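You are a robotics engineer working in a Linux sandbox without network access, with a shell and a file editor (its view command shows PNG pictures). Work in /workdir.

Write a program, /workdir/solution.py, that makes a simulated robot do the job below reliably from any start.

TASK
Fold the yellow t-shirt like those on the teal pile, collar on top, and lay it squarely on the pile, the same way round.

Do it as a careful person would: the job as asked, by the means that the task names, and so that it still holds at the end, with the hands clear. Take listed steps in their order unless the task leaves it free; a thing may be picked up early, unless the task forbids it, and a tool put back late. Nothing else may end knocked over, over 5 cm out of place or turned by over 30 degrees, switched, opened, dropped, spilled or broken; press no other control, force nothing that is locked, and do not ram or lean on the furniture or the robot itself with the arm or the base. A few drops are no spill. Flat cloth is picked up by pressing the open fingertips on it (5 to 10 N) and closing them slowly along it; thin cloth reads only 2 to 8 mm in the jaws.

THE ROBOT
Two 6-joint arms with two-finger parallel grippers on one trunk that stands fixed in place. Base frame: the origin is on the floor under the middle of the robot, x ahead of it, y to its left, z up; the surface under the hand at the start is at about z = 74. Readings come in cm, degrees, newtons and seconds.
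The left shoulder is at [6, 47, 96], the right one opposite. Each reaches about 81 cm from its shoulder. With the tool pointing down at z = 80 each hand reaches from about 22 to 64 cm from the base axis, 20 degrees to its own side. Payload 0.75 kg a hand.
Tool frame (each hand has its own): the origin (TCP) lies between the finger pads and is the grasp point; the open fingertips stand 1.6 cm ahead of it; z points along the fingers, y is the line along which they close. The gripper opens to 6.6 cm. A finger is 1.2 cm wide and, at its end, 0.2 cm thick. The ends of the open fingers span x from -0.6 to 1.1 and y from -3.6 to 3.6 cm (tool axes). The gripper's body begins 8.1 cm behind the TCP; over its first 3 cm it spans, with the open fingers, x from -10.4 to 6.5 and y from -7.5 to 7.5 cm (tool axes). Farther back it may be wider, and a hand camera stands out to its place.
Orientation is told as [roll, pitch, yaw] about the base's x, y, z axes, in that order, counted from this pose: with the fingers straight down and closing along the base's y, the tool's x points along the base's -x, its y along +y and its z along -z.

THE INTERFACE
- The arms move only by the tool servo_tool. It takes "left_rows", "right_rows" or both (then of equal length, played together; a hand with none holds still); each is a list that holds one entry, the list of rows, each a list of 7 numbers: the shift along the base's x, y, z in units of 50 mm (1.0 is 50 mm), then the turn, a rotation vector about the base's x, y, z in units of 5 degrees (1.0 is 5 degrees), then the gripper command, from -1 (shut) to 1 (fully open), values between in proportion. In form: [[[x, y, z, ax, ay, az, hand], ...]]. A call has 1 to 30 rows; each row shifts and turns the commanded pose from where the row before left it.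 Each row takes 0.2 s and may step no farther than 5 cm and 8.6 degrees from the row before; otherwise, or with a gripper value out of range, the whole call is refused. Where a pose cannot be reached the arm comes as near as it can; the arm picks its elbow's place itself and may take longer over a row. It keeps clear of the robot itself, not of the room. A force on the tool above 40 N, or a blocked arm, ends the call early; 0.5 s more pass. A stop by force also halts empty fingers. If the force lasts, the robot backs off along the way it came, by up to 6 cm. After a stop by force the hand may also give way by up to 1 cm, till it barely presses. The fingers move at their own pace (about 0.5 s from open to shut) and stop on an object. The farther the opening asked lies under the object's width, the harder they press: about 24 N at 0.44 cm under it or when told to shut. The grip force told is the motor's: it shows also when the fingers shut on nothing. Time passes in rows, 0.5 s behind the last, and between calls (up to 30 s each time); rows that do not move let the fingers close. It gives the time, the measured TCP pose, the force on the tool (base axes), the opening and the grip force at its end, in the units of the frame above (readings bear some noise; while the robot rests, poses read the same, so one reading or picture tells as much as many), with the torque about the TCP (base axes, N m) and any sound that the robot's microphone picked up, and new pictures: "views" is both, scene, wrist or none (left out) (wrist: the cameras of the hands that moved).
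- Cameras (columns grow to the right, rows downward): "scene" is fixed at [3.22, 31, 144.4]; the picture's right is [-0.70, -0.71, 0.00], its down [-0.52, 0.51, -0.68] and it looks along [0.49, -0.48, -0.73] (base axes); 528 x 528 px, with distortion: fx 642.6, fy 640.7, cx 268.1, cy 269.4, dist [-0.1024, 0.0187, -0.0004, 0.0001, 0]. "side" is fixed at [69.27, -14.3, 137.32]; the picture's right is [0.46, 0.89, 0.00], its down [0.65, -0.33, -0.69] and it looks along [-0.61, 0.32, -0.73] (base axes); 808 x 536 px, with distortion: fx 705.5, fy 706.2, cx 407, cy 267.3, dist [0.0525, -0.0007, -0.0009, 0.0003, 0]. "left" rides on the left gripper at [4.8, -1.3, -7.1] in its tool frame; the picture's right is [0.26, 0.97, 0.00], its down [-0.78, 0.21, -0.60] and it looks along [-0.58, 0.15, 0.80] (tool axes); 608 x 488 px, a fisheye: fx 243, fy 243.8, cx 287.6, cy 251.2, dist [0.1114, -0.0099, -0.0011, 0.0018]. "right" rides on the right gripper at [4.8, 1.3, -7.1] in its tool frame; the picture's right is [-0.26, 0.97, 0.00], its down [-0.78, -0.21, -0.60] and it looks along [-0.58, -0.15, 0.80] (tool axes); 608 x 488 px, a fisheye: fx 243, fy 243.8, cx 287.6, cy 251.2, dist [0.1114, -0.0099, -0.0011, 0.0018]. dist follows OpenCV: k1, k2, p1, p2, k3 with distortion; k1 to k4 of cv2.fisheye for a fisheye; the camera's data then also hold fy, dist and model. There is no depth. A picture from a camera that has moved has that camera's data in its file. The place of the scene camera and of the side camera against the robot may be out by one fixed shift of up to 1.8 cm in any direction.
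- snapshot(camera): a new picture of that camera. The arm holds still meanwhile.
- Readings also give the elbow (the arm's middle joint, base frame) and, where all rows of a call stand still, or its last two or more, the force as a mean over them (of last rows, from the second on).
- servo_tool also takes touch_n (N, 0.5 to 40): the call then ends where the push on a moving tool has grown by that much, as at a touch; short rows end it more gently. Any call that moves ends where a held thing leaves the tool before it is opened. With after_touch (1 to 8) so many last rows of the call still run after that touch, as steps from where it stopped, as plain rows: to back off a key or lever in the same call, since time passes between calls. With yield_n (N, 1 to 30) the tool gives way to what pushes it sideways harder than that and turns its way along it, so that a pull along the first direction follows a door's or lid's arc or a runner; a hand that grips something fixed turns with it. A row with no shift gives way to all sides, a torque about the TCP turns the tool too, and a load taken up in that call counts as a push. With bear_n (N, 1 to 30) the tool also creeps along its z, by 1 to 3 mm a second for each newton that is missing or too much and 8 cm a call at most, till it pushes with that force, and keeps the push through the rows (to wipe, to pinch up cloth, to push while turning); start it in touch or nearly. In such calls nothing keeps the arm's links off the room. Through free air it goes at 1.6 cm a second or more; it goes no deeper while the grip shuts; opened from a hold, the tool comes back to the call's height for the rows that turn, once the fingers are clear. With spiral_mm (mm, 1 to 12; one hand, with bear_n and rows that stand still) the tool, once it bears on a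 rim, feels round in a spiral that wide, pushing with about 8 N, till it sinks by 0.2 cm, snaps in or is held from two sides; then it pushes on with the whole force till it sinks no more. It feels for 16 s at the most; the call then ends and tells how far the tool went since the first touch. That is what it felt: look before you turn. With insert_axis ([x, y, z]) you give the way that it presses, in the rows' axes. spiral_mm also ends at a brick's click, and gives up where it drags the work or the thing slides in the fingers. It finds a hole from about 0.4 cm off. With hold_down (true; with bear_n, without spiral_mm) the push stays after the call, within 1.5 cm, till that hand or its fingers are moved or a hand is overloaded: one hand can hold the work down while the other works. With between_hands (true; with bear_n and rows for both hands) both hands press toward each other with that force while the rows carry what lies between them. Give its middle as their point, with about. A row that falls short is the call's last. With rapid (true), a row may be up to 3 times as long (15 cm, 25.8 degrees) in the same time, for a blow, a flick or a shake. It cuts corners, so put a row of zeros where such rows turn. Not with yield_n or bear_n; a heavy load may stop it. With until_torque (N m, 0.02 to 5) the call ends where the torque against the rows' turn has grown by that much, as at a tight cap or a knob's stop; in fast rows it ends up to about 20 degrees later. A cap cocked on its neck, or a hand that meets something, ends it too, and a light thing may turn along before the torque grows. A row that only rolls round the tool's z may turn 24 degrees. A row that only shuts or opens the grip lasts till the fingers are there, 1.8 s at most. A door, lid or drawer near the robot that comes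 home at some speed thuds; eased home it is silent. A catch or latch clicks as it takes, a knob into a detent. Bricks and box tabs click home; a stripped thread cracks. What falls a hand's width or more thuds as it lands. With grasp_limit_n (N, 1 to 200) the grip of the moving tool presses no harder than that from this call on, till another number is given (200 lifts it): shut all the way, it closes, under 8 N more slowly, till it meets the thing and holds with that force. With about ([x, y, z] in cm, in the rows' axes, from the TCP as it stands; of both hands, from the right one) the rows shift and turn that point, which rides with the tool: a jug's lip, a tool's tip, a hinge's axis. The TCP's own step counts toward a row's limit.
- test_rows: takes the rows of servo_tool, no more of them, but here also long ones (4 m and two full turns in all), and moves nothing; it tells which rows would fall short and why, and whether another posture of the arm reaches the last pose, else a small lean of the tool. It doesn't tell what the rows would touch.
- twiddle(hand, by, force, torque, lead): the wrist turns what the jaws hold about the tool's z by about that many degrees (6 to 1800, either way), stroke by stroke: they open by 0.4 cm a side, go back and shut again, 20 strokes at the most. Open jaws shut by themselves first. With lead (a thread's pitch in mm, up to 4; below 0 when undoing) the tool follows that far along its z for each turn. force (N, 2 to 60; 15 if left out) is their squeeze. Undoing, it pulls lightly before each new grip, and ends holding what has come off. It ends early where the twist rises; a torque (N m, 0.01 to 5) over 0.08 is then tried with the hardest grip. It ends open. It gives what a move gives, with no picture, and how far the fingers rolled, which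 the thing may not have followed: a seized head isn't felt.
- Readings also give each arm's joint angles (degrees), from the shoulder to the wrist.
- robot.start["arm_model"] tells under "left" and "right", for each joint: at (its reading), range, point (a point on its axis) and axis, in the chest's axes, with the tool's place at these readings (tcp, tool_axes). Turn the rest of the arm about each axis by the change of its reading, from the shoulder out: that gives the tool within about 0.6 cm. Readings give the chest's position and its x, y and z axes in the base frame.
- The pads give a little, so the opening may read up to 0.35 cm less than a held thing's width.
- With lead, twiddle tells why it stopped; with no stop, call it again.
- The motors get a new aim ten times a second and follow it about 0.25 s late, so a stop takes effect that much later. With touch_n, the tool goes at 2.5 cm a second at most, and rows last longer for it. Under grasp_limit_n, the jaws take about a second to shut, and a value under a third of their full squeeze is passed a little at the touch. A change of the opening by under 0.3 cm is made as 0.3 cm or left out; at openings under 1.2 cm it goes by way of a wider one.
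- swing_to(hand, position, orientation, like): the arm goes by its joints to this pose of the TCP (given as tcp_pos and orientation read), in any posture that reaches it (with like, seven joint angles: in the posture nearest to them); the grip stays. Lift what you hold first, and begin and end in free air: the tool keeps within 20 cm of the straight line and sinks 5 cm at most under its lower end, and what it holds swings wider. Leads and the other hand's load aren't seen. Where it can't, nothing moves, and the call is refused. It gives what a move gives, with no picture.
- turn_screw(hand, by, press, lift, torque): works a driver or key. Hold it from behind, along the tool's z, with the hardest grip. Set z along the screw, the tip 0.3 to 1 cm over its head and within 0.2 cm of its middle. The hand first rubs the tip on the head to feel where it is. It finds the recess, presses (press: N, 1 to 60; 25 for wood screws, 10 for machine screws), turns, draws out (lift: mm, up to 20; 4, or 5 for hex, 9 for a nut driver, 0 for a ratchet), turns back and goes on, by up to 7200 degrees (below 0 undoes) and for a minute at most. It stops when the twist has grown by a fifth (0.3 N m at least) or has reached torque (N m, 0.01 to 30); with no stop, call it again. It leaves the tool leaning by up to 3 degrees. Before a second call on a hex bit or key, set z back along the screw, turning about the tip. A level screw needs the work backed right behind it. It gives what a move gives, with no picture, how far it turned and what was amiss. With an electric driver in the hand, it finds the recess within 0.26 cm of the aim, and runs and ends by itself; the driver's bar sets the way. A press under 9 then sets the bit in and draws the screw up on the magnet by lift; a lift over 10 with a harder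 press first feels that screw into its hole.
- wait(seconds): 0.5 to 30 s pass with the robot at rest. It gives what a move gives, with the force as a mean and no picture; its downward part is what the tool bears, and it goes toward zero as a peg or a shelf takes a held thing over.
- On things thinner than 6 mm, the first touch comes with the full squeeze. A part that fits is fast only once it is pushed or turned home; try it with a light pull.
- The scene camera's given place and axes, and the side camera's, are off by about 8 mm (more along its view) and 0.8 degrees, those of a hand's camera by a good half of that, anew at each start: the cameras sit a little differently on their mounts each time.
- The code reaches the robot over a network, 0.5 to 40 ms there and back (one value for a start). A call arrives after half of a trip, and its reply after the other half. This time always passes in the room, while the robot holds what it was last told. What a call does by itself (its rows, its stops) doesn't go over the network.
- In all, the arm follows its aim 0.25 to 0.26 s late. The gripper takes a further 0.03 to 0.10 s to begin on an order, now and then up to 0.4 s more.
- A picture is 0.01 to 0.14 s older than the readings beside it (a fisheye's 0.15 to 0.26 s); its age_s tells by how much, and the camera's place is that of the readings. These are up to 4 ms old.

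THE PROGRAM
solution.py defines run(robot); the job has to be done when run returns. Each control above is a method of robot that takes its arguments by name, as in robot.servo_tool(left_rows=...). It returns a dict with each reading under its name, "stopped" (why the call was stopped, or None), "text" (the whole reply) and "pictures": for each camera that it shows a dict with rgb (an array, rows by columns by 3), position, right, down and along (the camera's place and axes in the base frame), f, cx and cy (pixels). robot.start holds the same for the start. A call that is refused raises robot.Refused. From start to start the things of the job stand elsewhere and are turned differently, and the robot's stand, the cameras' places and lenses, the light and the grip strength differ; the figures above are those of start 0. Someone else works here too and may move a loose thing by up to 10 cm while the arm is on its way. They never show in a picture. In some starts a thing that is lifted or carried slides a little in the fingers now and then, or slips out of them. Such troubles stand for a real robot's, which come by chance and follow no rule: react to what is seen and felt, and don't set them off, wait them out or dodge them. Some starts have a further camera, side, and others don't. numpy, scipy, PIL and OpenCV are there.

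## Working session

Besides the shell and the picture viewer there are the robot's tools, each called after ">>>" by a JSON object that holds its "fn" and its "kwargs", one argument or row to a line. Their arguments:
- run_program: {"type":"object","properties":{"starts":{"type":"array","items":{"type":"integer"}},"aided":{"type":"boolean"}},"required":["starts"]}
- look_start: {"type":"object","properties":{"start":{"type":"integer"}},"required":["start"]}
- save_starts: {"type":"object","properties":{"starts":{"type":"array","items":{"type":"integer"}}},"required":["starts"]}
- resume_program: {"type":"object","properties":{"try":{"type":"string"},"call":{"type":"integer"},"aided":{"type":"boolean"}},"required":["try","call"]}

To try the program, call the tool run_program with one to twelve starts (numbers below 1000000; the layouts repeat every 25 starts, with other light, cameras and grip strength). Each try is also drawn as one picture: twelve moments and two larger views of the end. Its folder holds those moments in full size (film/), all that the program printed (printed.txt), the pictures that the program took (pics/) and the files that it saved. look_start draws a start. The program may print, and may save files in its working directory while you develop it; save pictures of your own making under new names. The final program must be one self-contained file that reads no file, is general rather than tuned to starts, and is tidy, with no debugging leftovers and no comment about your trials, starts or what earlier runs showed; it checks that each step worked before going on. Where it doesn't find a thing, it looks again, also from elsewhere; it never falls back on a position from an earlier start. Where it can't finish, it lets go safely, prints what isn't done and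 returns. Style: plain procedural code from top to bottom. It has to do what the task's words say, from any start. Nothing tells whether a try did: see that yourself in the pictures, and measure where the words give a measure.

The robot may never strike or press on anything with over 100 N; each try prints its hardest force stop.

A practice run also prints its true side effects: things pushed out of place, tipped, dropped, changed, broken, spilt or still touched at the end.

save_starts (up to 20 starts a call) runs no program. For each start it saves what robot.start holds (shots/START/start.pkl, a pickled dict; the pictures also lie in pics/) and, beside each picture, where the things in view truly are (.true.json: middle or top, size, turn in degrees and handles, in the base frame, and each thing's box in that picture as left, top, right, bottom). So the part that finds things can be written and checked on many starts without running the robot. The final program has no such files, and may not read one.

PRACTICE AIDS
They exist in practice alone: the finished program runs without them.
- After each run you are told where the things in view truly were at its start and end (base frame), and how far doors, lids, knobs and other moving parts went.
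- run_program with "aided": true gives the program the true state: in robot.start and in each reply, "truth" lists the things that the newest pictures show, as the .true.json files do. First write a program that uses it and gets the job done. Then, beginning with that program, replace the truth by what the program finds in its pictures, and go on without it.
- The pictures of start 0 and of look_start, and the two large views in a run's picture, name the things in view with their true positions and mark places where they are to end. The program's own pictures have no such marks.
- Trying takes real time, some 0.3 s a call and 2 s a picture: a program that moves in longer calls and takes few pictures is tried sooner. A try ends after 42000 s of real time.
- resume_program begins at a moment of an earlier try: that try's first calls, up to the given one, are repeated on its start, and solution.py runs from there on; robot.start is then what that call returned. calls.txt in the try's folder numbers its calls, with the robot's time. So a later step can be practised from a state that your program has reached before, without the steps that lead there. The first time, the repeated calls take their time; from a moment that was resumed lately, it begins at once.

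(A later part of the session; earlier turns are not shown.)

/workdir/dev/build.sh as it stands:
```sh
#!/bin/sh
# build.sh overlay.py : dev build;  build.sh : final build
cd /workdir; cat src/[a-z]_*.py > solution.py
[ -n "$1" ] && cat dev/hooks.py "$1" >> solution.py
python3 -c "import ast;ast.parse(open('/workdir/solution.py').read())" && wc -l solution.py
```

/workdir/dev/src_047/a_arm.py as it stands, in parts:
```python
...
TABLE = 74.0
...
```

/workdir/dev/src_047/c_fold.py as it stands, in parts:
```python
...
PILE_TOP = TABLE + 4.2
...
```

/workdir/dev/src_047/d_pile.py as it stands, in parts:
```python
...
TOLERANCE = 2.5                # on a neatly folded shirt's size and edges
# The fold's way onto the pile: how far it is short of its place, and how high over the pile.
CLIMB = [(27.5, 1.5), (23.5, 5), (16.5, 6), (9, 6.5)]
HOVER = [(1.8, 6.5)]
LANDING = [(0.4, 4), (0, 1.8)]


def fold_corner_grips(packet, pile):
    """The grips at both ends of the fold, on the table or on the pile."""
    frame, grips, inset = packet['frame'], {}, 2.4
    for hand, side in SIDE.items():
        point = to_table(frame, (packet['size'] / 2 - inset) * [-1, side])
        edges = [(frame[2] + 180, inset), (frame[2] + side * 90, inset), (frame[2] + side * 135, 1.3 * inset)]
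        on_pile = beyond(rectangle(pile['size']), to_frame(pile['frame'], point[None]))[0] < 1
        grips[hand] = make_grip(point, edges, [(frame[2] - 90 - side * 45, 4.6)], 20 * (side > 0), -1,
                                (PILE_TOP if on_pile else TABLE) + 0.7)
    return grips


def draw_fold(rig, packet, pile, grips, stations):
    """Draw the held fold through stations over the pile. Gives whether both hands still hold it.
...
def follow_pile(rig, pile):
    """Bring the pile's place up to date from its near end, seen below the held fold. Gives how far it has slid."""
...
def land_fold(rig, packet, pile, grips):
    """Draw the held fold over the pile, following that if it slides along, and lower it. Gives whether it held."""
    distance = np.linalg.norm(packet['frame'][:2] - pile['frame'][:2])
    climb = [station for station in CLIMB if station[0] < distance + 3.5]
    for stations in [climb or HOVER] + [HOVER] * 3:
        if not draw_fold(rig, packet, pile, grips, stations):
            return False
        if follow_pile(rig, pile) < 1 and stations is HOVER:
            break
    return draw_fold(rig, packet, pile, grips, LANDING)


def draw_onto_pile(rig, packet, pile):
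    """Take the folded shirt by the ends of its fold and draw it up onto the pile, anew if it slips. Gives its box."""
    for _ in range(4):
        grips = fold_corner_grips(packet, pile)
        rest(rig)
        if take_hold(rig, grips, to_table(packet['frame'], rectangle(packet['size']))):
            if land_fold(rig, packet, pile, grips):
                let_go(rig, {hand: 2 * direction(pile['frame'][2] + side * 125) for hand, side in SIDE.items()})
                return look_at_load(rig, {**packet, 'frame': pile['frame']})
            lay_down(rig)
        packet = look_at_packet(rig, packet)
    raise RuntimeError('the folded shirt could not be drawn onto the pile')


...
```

View /tmp/m.png

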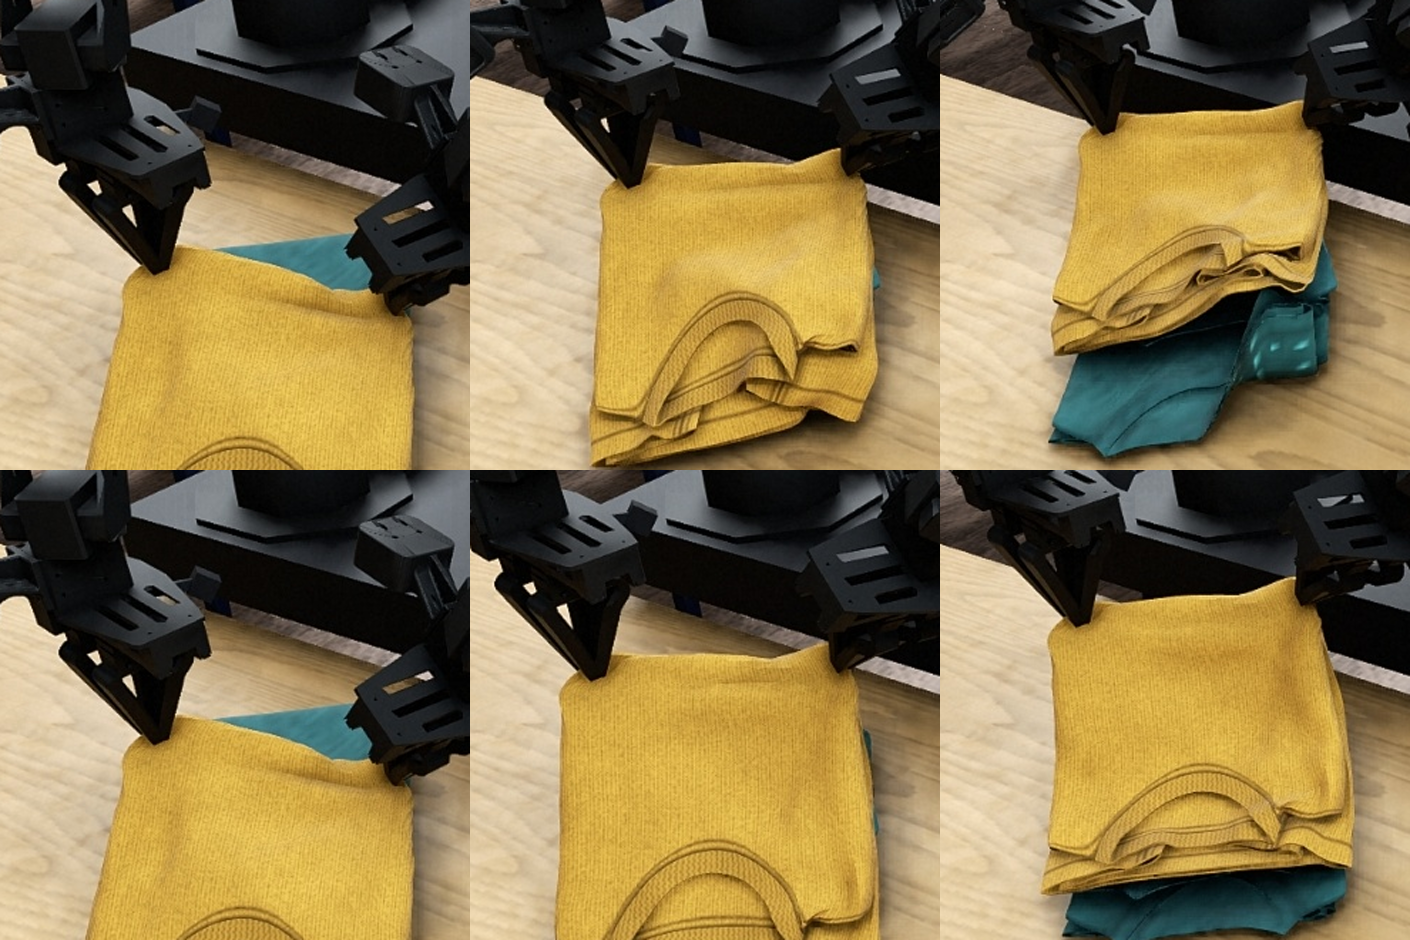

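```bash
cd /workdir && python3 - <<'E'
p='src/d_pile.py'; s=open(p).read()
s=s.replace('''# The fold's way onto the pile: how far it is short of its place, and how high over the pile.
CLIMB = [(27.5, 1.5), (23.5, 5), (16.5, 6), (9, 6.5)]
HOVER = [(1.8, 6.5)]
LANDING = [(0.4, 4), (0, 1.8)]
''','''# The fold's way onto the pile: how far it is short of its place, and how high over the pile.
# The collar's end trails all the way, which keeps the layers together, but too lightly to catch on the pile.
CLIMB = [(27.5, 1.5), (24, 5.5), (18, 8.5), (12, 11)]
HOVER = [(6.5, 12)]
LANDING = [(4.5, 10), (1.8, 6.5), (0.4, 4), (0, 1.8)]
''')
s=s.replace("(PILE_TOP if on_pile else TABLE) + 0.7)","(PILE_TOP if on_pile else TABLE) + 0.7, tilt=6)")
old=s[s.index("    distance = np.linalg.norm(packet['frame'][:2] - pile['frame'][:2])"):s.index("def draw_onto_pile")]
new='''    distance = np.linalg.norm(packet['frame'][:2] - pile['frame'][:2])
    for station in CLIMB:
        if station[0] < distance + 3.5 and not draw_fold(rig, packet, pile, grips, [station]):
            return False
    for _ in range(3):
        if not draw_fold(rig, packet, pile, grips, HOVER):
            return False
        if follow_pile(rig, pile) < 1.5:
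            break
    return draw_fold(rig, packet, pile, grips, LANDING)


'''
s=s.replace(old,new)
open(p,'w').write(s)
E
cat dev/e17.py; dev/build.sh dev/e17.py; cat dev/rep.sh
```

```text
1409 solution.py
#!/bin/bash
# rep.sh run starts... : short log + montages /tmp/strips.png /tmp/packets.png
cd /workdir; r=$1; shift
for s in "$@"; do echo "== $s $(grep -E '^HELD' runs/${r}_start$s/log.txt | sed -E "s/, \[[^]]*\]\)//g; s/HELD |'|\(|eft|ight|: //g" | tr '\n' ' ')"; grep -E "TROUBLE Not|PACKET (packet1|end1)|stopped in|out of reach|leant" runs/${r}_start$s/log.txt | sed -E "s/array|np.float64|'|[{}()]//g; s/(miss: [0-9]\.[0-9]{2})[0-9]*/\1/; s/ +/ /g" | cut -c1-150 | uniq | head -9; done
python3 - "$r" "$@" <<'PY'
import sys, cv2, numpy as np, glob
r=sys.argv[1]; S=sys.argv[2:]; n=len(S); w=min(1600//n,330)
def row(name,h):
    out=[]
    for s in S:
        f=sorted(glob.glob(f'runs/{r}_start{s}/{name}'))
        im=cv2.imread(f[0 if 'top2' in name else -1]) if f else None
        im=np.zeros((h,w,3),np.uint8) if im is None else cv2.resize(im[24:630,24:432] if 'top2' in name else im[18:-18,18:-18],(w,h),interpolation=cv2.INTER_AREA)
        cv2.putText(im,s,(3,h-6),0,.6,(0,0,255),2); out.append(im)
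    return np.hstack(out)
cv2.imwrite('/tmp/rep.png',np.vstack([row('top2_*.png',int(w*606/408)),row('packet*.png',w),row('end*.png',w)]))
PY
```

>>> {"fn": "run_program", "kwargs": {
  "starts": [504,506,508,510,512,516,517,518,520,521,522,523],
  "aided": true
}}

```text
start 504: the program ran to its end; ended at 334 s after 225 calls; force stops 0; side effects: none; picture: runs/054_start504/film.png
truly, at the start (base frame, cm): yellow t-shirt middle [42.1, 5.8, 74.2], its own corners (two of the hem, then the upper outer ends) [[18.8, -10.7, 74.2], [19.1, 22.6, 74.2], [53.8, 30.9, 74.3], [53.4, -19.5, 74.3]], the middle of its top edge [62.4, 5.6, 74.2], 100% lying open; folded teal t-shirt middle [35.4, -31.5, 77.1], turned -99.0 degrees; folded teal t-shirt middle [36.3, -33.0, 75.0], turned -101.0 degrees
truly, at the end (base frame, cm): yellow t-shirt middle [33.5, -31.4, 79.4], its own corners (two of the hem, then the upper outer ends) [[44.6, -27.3, 79.1], [44.7, -33.9, 79.3], [29.7, -30.5, 78.6], [36.2, -36.7, 80.5]], the middle of its top edge [43.9, -32.2, 78.8], 27% lying open; folded teal t-shirt middle [35.4, -31.2, 77.1], turned -90.0 degrees; folded teal t-shirt middle [36.5, -31.2, 75.0], turned -91.0 degrees
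The shirt is folded to 21.2 x 19.1 cm and lies on the pile, turned by 1 degrees, its edges within 2.1 cm of the pile's.

start 506: the program ran to its end; ended at 330 s after 226 calls; force stops 0; side effects: none; picture: runs/054_start506/film.png
truly, at the start (base frame, cm): yellow t-shirt middle [43.5, 6.5, 74.2], its own corners (two of the hem, then the upper outer ends) [[20.5, -10.3, 74.2], [20.2, 22.9, 74.2], [54.8, 31.8, 74.3], [55.2, -18.6, 74.3]], the middle of its top edge [63.8, 6.7, 74.2], 100% lying open; folded teal t-shirt middle [50.3, -36.5, 77.1], turned -104.0 degrees; folded teal t-shirt middle [51.0, -37.7, 75.0], turned -107.0 degrees
truly, at the end (base frame, cm): yellow t-shirt middle [49.0, -36.2, 79.3], its own corners (two of the hem, then the upper outer ends) [[60.7, -31.7, 79.5], [60.2, -39.8, 79.2], [49.7, -31.1, 79.5], [50.7, -42.4, 79.6]], the middle of its top edge [58.8, -39.0, 79.0], 28% lying open; folded teal t-shirt middle [50.5, -36.7, 77.1], turned -102.0 degrees; folded teal t-shirt middle [50.9, -37.4, 75.0], turned -100.0 degrees
The shirt is folded to 21.3 x 19.7 cm and lies on the pile, turned by 6 degrees, its edges within 1.5 cm of the pile's.

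start 508: the program ran to its end; ended at 310 s after 213 calls; force stops 0; side effects: none; picture: runs/054_start508/film.png
truly, at the start (base frame, cm): yellow t-shirt middle [42.7, 8.5, 74.2], its own corners (two of the hem, then the upper outer ends) [[21.0, -10.1, 74.2], [18.2, 23.1, 74.2], [52.0, 34.6, 74.3], [56.2, -15.7, 74.3]], the middle of its top edge [62.9, 10.1, 74.2], 100% lying open; folded teal t-shirt middle [43.1, -33.2, 77.1], turned -97.0 degrees; folded teal t-shirt middle [43.9, -34.7, 75.0], turned -100.0 degrees
truly, at the end (base frame, cm): yellow t-shirt middle [41.4, -32.8, 79.2], its own corners (two of the hem, then the upper outer ends) [[53.5, -28.9, 79.3], [52.3, -38.6, 79.6], [42.2, -29.6, 78.6], [43.2, -37.9, 79.5]], the middle of its top edge [50.9, -35.6, 78.8], 29% lying open; folded teal t-shirt middle [43.0, -33.4, 77.1], turned -103.0 degrees; folded teal t-shirt middle [44.1, -34.0, 75.0], turned -101.0 degrees
The shirt is folded to 21.7 x 20.3 cm and lies on the pile, turned by 4 degrees, its edges within 1.6 cm of the pile's.

start 510: the program ran to its end; ended at 388 s after 253 calls; force stops 0; side effects: none; picture: runs/054_start510/film.png
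truly, at the start (base frame, cm): yellow t-shirt middle [42.5, -1.2, 74.2], its own corners (two of the hem, then the upper outer ends) [[19.5, -18.0, 74.2], [19.2, 15.3, 74.2], [53.8, 24.1, 74.3], [54.2, -26.3, 74.3]], the middle of its top edge [62.8, -1.1, 74.2], 100% lying open; folded teal t-shirt middle [29.7, -39.9, 77.1], turned -88.0 degrees; folded teal t-shirt middle [30.9, -40.6, 75.0], turned -90.0 degrees
truly, at the end (base frame, cm): yellow t-shirt middle [29.5, -39.9, 79.3], its own corners (two of the hem, then the upper outer ends) [[41.2, -36.2, 79.8], [41.5, -41.8, 79.5], [31.4, -34.6, 80.0], [30.0, -43.9, 79.0]], the middle of its top edge [38.7, -39.3, 78.8], 28% lying open; folded teal t-shirt middle [31.4, -39.9, 77.1], turned -90.0 degrees; folded teal t-shirt middle [32.8, -39.9, 75.0], turned -91.0 degrees
The shirt is folded to 22.3 x 19.3 cm and lies on the pile, turned by 2 degrees, its edges within 0.6 cm of the pile's.

start 512: the program ran to its end; ended at 315 s after 219 calls; force stops 0; side effects: tee pile was pushed out of place; picture: runs/054_start512/film.png
truly, at the start (base frame, cm): yellow t-shirt middle [44.1, 8.5, 74.2], its own corners (two of the hem, then the upper outer ends) [[22.0, -9.4, 74.2], [20.0, 23.8, 74.2], [54.1, 34.4, 74.3], [57.0, -16.0, 74.3]], the middle of its top edge [64.4, 9.7, 74.2], 100% lying open; folded teal t-shirt middle [49.0, -35.8, 77.1], turned -105.0 degrees; stand mixer middle [80.0, 63.0, 105.2], turned 90.0 degrees; folded teal t-shirt middle [49.7, -36.9, 75.0], turned -107.0 degrees
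truly, at the end (base frame, cm): yellow t-shirt middle [38.0, -23.6, 79.4], its own corners (two of the hem, then the upper outer ends) [[44.5, -11.9, 80.3], [48.3, -18.7, 79.4], [35.9, -20.2, 78.9], [42.6, -25.9, 80.5]], the middle of its top edge [45.2, -18.2, 78.8], 29% lying open; folded teal t-shirt middle [39.7, -22.9, 77.1], turned -57.0 degrees; folded teal t-shirt middle [40.5, -22.9, 75.0], turned -58.0 degrees
The shirt is folded to 22.1 x 19.1 cm and lies on the pile, turned by 4 degrees, its edges within 1.3 cm of the pile's.
Not done: putting the pile back, since an arm was stopped on its way.

start 516: the program ran to its end; ended at 298 s after 199 calls; force stops 0; side effects: none; picture: runs/054_start516/film.png
truly, at the start (base frame, cm): yellow t-shirt middle [45.9, 5.4, 74.2], its own corners (two of the hem, then the upper outer ends) [[22.6, -11.1, 74.2], [22.9, 22.2, 74.2], [57.6, 30.5, 74.3], [57.2, -19.9, 74.3]], the middle of its top edge [66.2, 5.3, 74.2], 100% lying open; folded teal t-shirt middle [41.7, -33.2, 77.1], turned -110.0 degrees; folded teal t-shirt middle [42.3, -34.0, 75.0], turned -112.0 degrees
truly, at the end (base frame, cm): yellow t-shirt middle [38.9, -32.1, 79.3], its own corners (two of the hem, then the upper outer ends) [[50.1, -31.6, 79.4], [47.8, -39.2, 79.0], [41.7, -28.8, 79.3], [41.0, -37.1, 79.5]], the middle of its top edge [49.0, -35.1, 78.9], 28% lying open; folded teal t-shirt middle [40.2, -32.6, 77.1], turned -109.0 degrees; folded teal t-shirt middle [41.1, -32.9, 75.0], turned -110.0 degrees
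The shirt is folded to 21.1 x 20.0 cm and lies on the pile, turned by 1 degrees, its edges within 2.0 cm of the pile's.

start 517: the program ran to its end; ended at 352 s after 238 calls; force stops 0; side effects: none; picture: runs/054_start517/film.png
truly, at the start (base frame, cm): yellow t-shirt middle [42.1, -3.5, 74.2], its own corners (two of the hem, then the upper outer ends) [[19.9, -21.3, 74.2], [18.1, 11.9, 74.2], [52.2, 22.3, 74.3], [54.7, -28.0, 74.2]], the middle of its top edge [62.4, -2.4, 74.2], 100% lying open; folded teal t-shirt middle [44.9, -43.3, 77.1], turned -116.0 degrees; folded teal t-shirt middle [45.4, -44.0, 75.0], turned -118.0 degrees
truly, at the end (base frame, cm): yellow t-shirt middle [43.8, -42.1, 79.3], its own corners (two of the hem, then the upper outer ends) [[55.2, -43.7, 79.7], [52.6, -52.2, 79.4], [47.5, -37.8, 80.5], [41.6, -41.8, 79.3]], the middle of its top edge [53.2, -45.2, 79.3], 30% lying open; folded teal t-shirt middle [45.1, -43.4, 77.1], turned -116.0 degrees; folded teal t-shirt middle [45.3, -43.1, 75.0], turned -115.0 degrees
The shirt is folded to 21.7 x 20.6 cm and lies on the pile, turned by 2 degrees, its edges within 1.6 cm of the pile's.

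start 518: the program ran to its end; ended at 347 s after 227 calls; force stops 0; side effects: none; picture: runs/054_start518/film.png
truly, at the start (base frame, cm): yellow t-shirt middle [45.0, 8.8, 74.2], its own corners (two of the hem, then the upper outer ends) [[19.9, -4.8, 74.2], [24.2, 28.3, 74.2], [59.6, 32.4, 74.3], [53.2, -17.7, 74.3]], the middle of its top edge [65.1, 6.2, 74.2], 100% lying open; folded teal t-shirt middle [46.6, -31.8, 77.1], turned -108.0 degrees; folded teal t-shirt middle [47.2, -32.7, 75.0], turned -110.0 degrees
truly, at the end (base frame, cm): yellow t-shirt middle [44.2, -31.1, 79.3], its own corners (two of the hem, then the upper outer ends) [[56.7, -30.2, 79.9], [54.1, -36.3, 78.9], [44.3, -27.2, 79.1], [44.5, -36.8, 79.9]], the middle of its top edge [53.3, -33.2, 78.7], 29% lying open; folded teal t-shirt middle [45.8, -31.7, 77.1], turned -106.0 degrees; folded teal t-shirt middle [46.7, -32.4, 75.0], turned -106.0 degrees
The shirt is folded to 22.1 x 19.0 cm and lies on the pile, turned by 2 degrees, its edges within 1.1 cm of the pile's.

start 520: the program ran to its end; ended at 338 s after 227 calls; force stops 0; side effects: none; picture: runs/054_start520/film.png
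truly, at the start (base frame, cm): yellow t-shirt middle [43.5, 4.5, 74.2], its own corners (two of the hem, then the upper outer ends) [[20.2, -11.9, 74.2], [20.5, 21.4, 74.2], [55.3, 29.6, 74.3], [54.7, -20.9, 74.3]], the middle of its top edge [63.8, 4.3, 74.2], 100% lying open; folded teal t-shirt middle [50.8, -39.5, 77.1], turned -69.0 degrees; folded teal t-shirt middle [52.1, -39.7, 75.0], turned -71.0 degrees
truly, at the end (base frame, cm): yellow t-shirt middle [49.7, -40.4, 79.3], its own corners (two of the hem, then the upper outer ends) [[58.2, -31.7, 79.1], [61.5, -38.3, 79.3], [47.6, -37.6, 79.2], [54.0, -43.9, 79.5]], the middle of its top edge [58.8, -36.5, 78.7], 29% lying open; folded teal t-shirt middle [51.3, -39.8, 77.1], turned -68.0 degrees; folded teal t-shirt middle [51.7, -39.5, 75.0], turned -69.0 degrees
The shirt is folded to 21.5 x 19.3 cm and lies on the pile, turned by 4 degrees, its edges within 1.1 cm of the pile's.

start 521: the program ran to its end; ended at 348 s after 226 calls; force stops 0; side effects: none; picture: runs/054_start521/film.png
truly, at the start (base frame, cm): yellow t-shirt middle [43.9, 4.4, 74.2], its own corners (two of the hem, then the upper outer ends) [[19.0, -9.5, 74.2], [22.8, 23.6, 74.2], [58.2, 28.2, 74.3], [52.4, -22.0, 74.3]], the middle of its top edge [64.1, 2.1, 74.2], 100% lying open; folded teal t-shirt middle [35.8, -42.1, 77.1], turned -80.0 degrees; folded teal t-shirt middle [37.2, -42.0, 75.0], turned -82.0 degrees
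truly, at the end (base frame, cm): yellow t-shirt middle [33.4, -42.2, 79.2], its own corners (two of the hem, then the upper outer ends) [[43.7, -37.5, 79.0], [45.7, -41.7, 79.5], [33.4, -37.8, 79.0], [37.1, -45.2, 79.4]], the middle of its top edge [42.8, -41.0, 78.8], 29% lying open; folded teal t-shirt middle [35.7, -42.4, 77.1], turned -79.0 degrees; folded teal t-shirt middle [37.0, -41.3, 75.0], turned -80.0 degrees
The shirt is folded to 22.1 x 19.9 cm and lies on the pile, turned by 3 degrees, its edges within 1.3 cm of the pile's.

start 522: the program ran to its end; ended at 342 s after 227 calls; force stops 0; side effects: none; picture: runs/054_start522/film.png
truly, at the start (base frame, cm): yellow t-shirt middle [42.6, 4.6, 74.2], its own corners (two of the hem, then the upper outer ends) [[18.1, -9.9, 74.2], [21.0, 23.3, 74.2], [56.3, 28.8, 74.3], [51.8, -21.5, 74.3]], the middle of its top edge [62.8, 2.8, 74.2], 100% lying open; folded teal t-shirt middle [38.7, -39.8, 77.1], turned -77.0 degrees; folded teal t-shirt middle [40.0, -39.7, 75.0], turned -79.0 degrees
truly, at the end (base frame, cm): yellow t-shirt middle [36.0, -38.6, 79.4], its own corners (two of the hem, then the upper outer ends) [[46.2, -31.6, 80.5], [48.3, -39.9, 79.3], [34.2, -34.1, 79.1], [39.7, -43.4, 79.6]], the middle of its top edge [46.1, -37.4, 78.9], 27% lying open; folded teal t-shirt middle [38.0, -39.0, 77.1], turned -84.0 degrees; folded teal t-shirt middle [39.3, -38.5, 75.0], turned -85.0 degrees
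The shirt is folded to 21.5 x 18.5 cm and lies on the pile, turned by 4 degrees, its edges within 1.2 cm of the pile's.

start 523: the program ran to its end; ended at 316 s after 212 calls; force stops 0; side effects: none; picture: runs/054_start523/film.png
truly, at the start (base frame, cm): yellow t-shirt middle [41.4, 2.0, 74.2], its own corners (two of the hem, then the upper outer ends) [[18.1, -14.4, 74.2], [18.5, 18.9, 74.2], [53.2, 27.1, 74.3], [52.6, -23.4, 74.3]], the middle of its top edge [61.7, 1.7, 74.2], 100% lying open; folded teal t-shirt middle [41.4, -46.9, 77.1], turned -103.0 degrees; folded teal t-shirt middle [42.1, -48.2, 75.0], turned -106.0 degrees
truly, at the end (base frame, cm): yellow t-shirt middle [38.9, -46.2, 79.3], its own corners (two of the hem, then the upper outer ends) [[52.5, -43.1, 79.6], [49.0, -52.8, 79.6], [39.4, -41.8, 79.0], [41.0, -50.9, 79.5]], the middle of its top edge [47.7, -48.5, 78.8], 28% lying open; folded teal t-shirt middle [40.8, -47.0, 77.1], turned -105.0 degrees; folded teal t-shirt middle [41.9, -47.5, 75.0], turned -106.0 degrees
The shirt is folded to 22.4 x 19.7 cm and lies on the pile, turned by 4 degrees, its edges within 1.6 cm of the pile's.
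```

```bash
cd /workdir && dev/rep.sh 054 504 506 508 510 512 516 && cp /tmp/rep.png /tmp/m1.png; dev/rep.sh 054 517 518 520 521 522 523; python3 -c "
import cv2,numpy as np
cv2.imwrite('/tmp/m.png',np.vstack([cv2.imread('/tmp/m1.png'),cv2.imread('/tmp/rep.png')]))"; tail -14 runs/054_start512/log.txt | cut -c1-260; grep -h FOLLOW runs/054_*/log.txt | tr '\n' ' '
```

```text
== 504 {r0.32, l0.17} {l0.23, r0.21} {l0.25, r0.46} {l0.21, r0.71} 
PACKET packet1 frame: [ 32.17, -3.36, 180.61], size: [20.83, 19.59], miss: 0.75
PACKET end1 frame: [ 37.72, -24.03, 30.18], size: [21.21, 19.13], miss: 0.83 rel [-1.29 -0.32] 0.5
== 506 {r0.34, l0.14} {l0.34, r0.24} {l0.41, r0.34} {l0.34, r0.37} 
PACKET packet1 frame: [ 32.39, -3.42, 181.55], size: [20.92, 20. ], miss: 0.73
PACKET end1 frame: [ 39.07, -23.04, 39.1 ], size: [21.28, 19.68], miss: 0.58 rel [-0.59 -0.06] 5.6
== 508 {r0.31, l0.2} {l0.31, r0.2} {l0.25, r0.31} {l0.36, r0.62} 
PACKET packet1 frame: [ 31.97, -4.09, 182.5 ], size: [20.92, 20.09], miss: 0.73
PACKET end1 frame: [ 40.14, -23.11, 39.62], size: [21.7 , 20.35], miss: 0.49 rel [-0.75 -0.23] 3.9
== 510 {l0.22, r0.25} {r0.31, l0.15} {l0.28, r0.5} {l0.47, r0.62} 
PACKET packet1 frame: [ 31.62, 3.76, 179.06], size: [21.08, 19.4 ], miss: 0.90
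PACKET end1 frame: [ 38.84, -23.23, 32.48], size: [22.26, 19.35], miss: 0.82 rel [-0.43 0.02] 1.8
== 512 {r0.31, l0.22} {l0.29, r0.22} {l0.27, r0.34} {l0.38, r0.43} 
PACKET packet1 frame: [ 30.3 , -3.42, 183.01], size: [21.4 , 18.92], miss: 1.04
PACKET end1 frame: [ 39.2 , -22.62, 37.66], size: [22.12, 19.06], miss: 0.76 rel [-0.68 0.45] 3.7
 TEXT 215 3 None right hand out of reach, approached as far as the arm can: row 3 row 3: the arm cant take that pose from this posture; short by 1.5 c
 TEXT 216 1 None right hand out of reach, approached as far as the arm can: row 1 row 1: the arm cant take that pose from this posture; short by 1.3 c
 TEXT 217 1 None right hand out of reach, approached as far as the arm can: row 1 row 1: the arm cant take that pose from this posture; short by 2.1 c
 TEXT 218 1 None right hand out of reach, approached as far as the arm can: row 1 row 1: the arm cant take that pose from this posture; short by 4.4 c
TROUBLE Not done: putting the pile back, since an arm was stopped on its way.
== 516 {r0.34, l0.2} {l0.34, r0.2} {l0.36, r0.34} {l0.31, r0.45} 
PACKET packet1 frame: [ 31.44, -4.01, 179.31], size: [20.66, 20.22], miss: 1.03
PACKET end1 frame: [ 39.08, -23.27, 35.43], size: [21.09, 20.05], miss: 0.65 rel [-1.18 -0.1 ] 0.9
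== 517 {l0.23, r0.23} {r0.26, l0.2} {l0.38, r0.46} {l0.41, r0.75} 
PACKET packet1 frame: [ 32.71, 3.31, 175.05], size: [20.98, 21.55], miss: 0.83
PACKET end1 frame: [ 38.8 , -22.75, 34.63], size: [21.74, 20.57], miss: 0.77 rel [-0.67 0.4 ] 2.4
== 518 {r0.3, l0.2} {l0.3, r0.3} {l0.3, r0.2} {l0.43, r0.46} 
PACKET packet1 frame: [ 30.87, -3.64, 177.87], size: [21.48, 19.39], miss: 0.49
PACKET end1 frame: [ 38.94, -23.35, 34.63], size: [22.13, 19.03], miss: 0.49 rel [-0.98 0.11] 1.8
== 520 {r0.25, l0.2} {l0.25, r0.25} {l0.31, r0.28} {l0.39, r0.81} 
PACKET packet1 frame: [ 31.98, -4.16, 177.91], size: [21.09, 19.57], miss: 0.68
PACKET end1 frame: [ 37.03, -24.08, 36.69], size: [21.48, 19.28], miss: 0.56 rel [-0.96 -0.09] 4.0
== 521 {r0.26, l0.23} {l0.3, r0.26} {l0.3, r0.26} {l0.26, r0.33} 
PACKET packet1 frame: [ 31.27, -2.58, 188.69], size: [21.48, 19.71], miss: 1.03
PACKET end1 frame: [ 37.86, -21.75, 26.82], size: [22.11, 19.89], miss: 0.75 rel [-0.99 0.28] 3.2
== 522 {r0.3, l0.26} {l0.29, r0.22} {l0.26, r0.3} {l0.2, r0.75} 
PACKET packet1 frame: [ 31.64, -3.58, 182.24], size: [20.55, 19.03], miss: 0.75
PACKET end1 frame: [ 37.31, -22.55, 31.39], size: [21.47, 18.48], miss: 0.37 rel [-0.99 0.42] 3.5
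== 523 {r0.3, l0.28} {l0.3, r0.35} {l0.37, r0.32} {l0.44, r0.78} 
PACKET packet1 frame: [ 31.19, -4.09, 179.73], size: [21.47, 18.63], miss: 1.28
PACKET end1 frame: [ 38.37, -23.11, 34.25], size: [22.36, 19.71], miss: 0.74 rel [-0.58 0.52] 3.6
TROUBLE The shirt is folded to 22.1 x 19.1 cm and lies on the pile, turned by 4 degrees, its edges within 1.3 cm of the pile's.
STROKE [ 40.02 -22.61  33.98] [ 44.27 -19.09  45.17] 0.35 [ 29.49 -32.57] 34
#214 t=305.9 real=3111 r [ 29.5 -32.6  80.2  34.   20.    0.    6.6] d=[-0.2 -0.2  0.4] F=[-0.4, 1.5, 2.2] o=6.58 g=0.0 
#215 t=308.5 real=3113 r [ 29.5 -32.6  80.2  34.   20.    0.    6.6] d=[-0.1 -0.  -3.7] F=[0.1, -0.2, 1.2] o=6.58 g=0.0 bear
   TEXT 215 3 None right hand out of reach, approached as far as the arm can: row 3 (row 3: the arm can't take that pose from this posture; short by 1.5 cm and 2.0 degrees)
#215 t=308.5 real=3113 r [ 29.5 -32.6  75.1  34.   20.    0.    6.6] d=[-0.1 -0.   1.4] F=[0.1, -0.2, 1.2] o=6.58 g=0.0 
   TEXT 216 1 None right hand out of reach, approached as far as the arm can: row 1 (row 1: the arm can't take that pose from this posture; short by 1.3 cm and 2.0 degrees)
   TEXT 217 1 None right hand out of reach, approached as far as the arm can: row 1 (row 1: the arm can't take that pose from this posture; short by 2.1 cm and 2.0 degrees)
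#217 t=310.0 real=3114 r [ 29.4 -32.8  76.2  34.   20.    0.    6.6] d=[0. 0. 0.] F=[-2.8, -2.4, 1.2] o=6.58 g=0.0 
   TEXT 218 1 None right hand out of reach, approached as far as the arm can: row 1 (row 1: the arm can't take that pose from this posture; short by 4.4 cm and 2.0 degrees)
#218 t=311.0 real=3115 r [ 29.4 -32.7  76.2  34.   20.    0.    6.6] d=[0. 0. 0.] F=[1.1, -0.8, 0.3] o=6.58 g=0.1 
TROUBLE Not done: putting the pile back, since an arm was stopped on its way.
#219 t=314.5 real=3118 l [36.  23.  95.   0.   0.   0.   6.6] d=[-0.   0.1  0. ] F=[0.7, -1.0, 2.5] o=6.36 g=0.1 
#219 t=314.5 real=3118 r [ 36.  -23.   95.    0.    0.    0.    6.6] d=[-0.8 -0.4 -1.1] F=[-4.0, -1.5, -0.9] o=6.58 g=0.1 
FOLLOW [0.03 0.05] FOLLOW [-0.29  0.3 ] FOLLOW [-0.08  0.36] FOLLOW [-0.28 -0.08] FOLLOW [ 0.36 -0.02] FOLLOW [0.33 0.15] FOLLOW [0.05 0.13] FOLLOW [0.42 0.11] FOLLOW [0.13 0.13] FOLLOW [-0.01  0.31] FOLLOW [-0.01  0.34] FOLLOW [ 0.   -0.25] 
```

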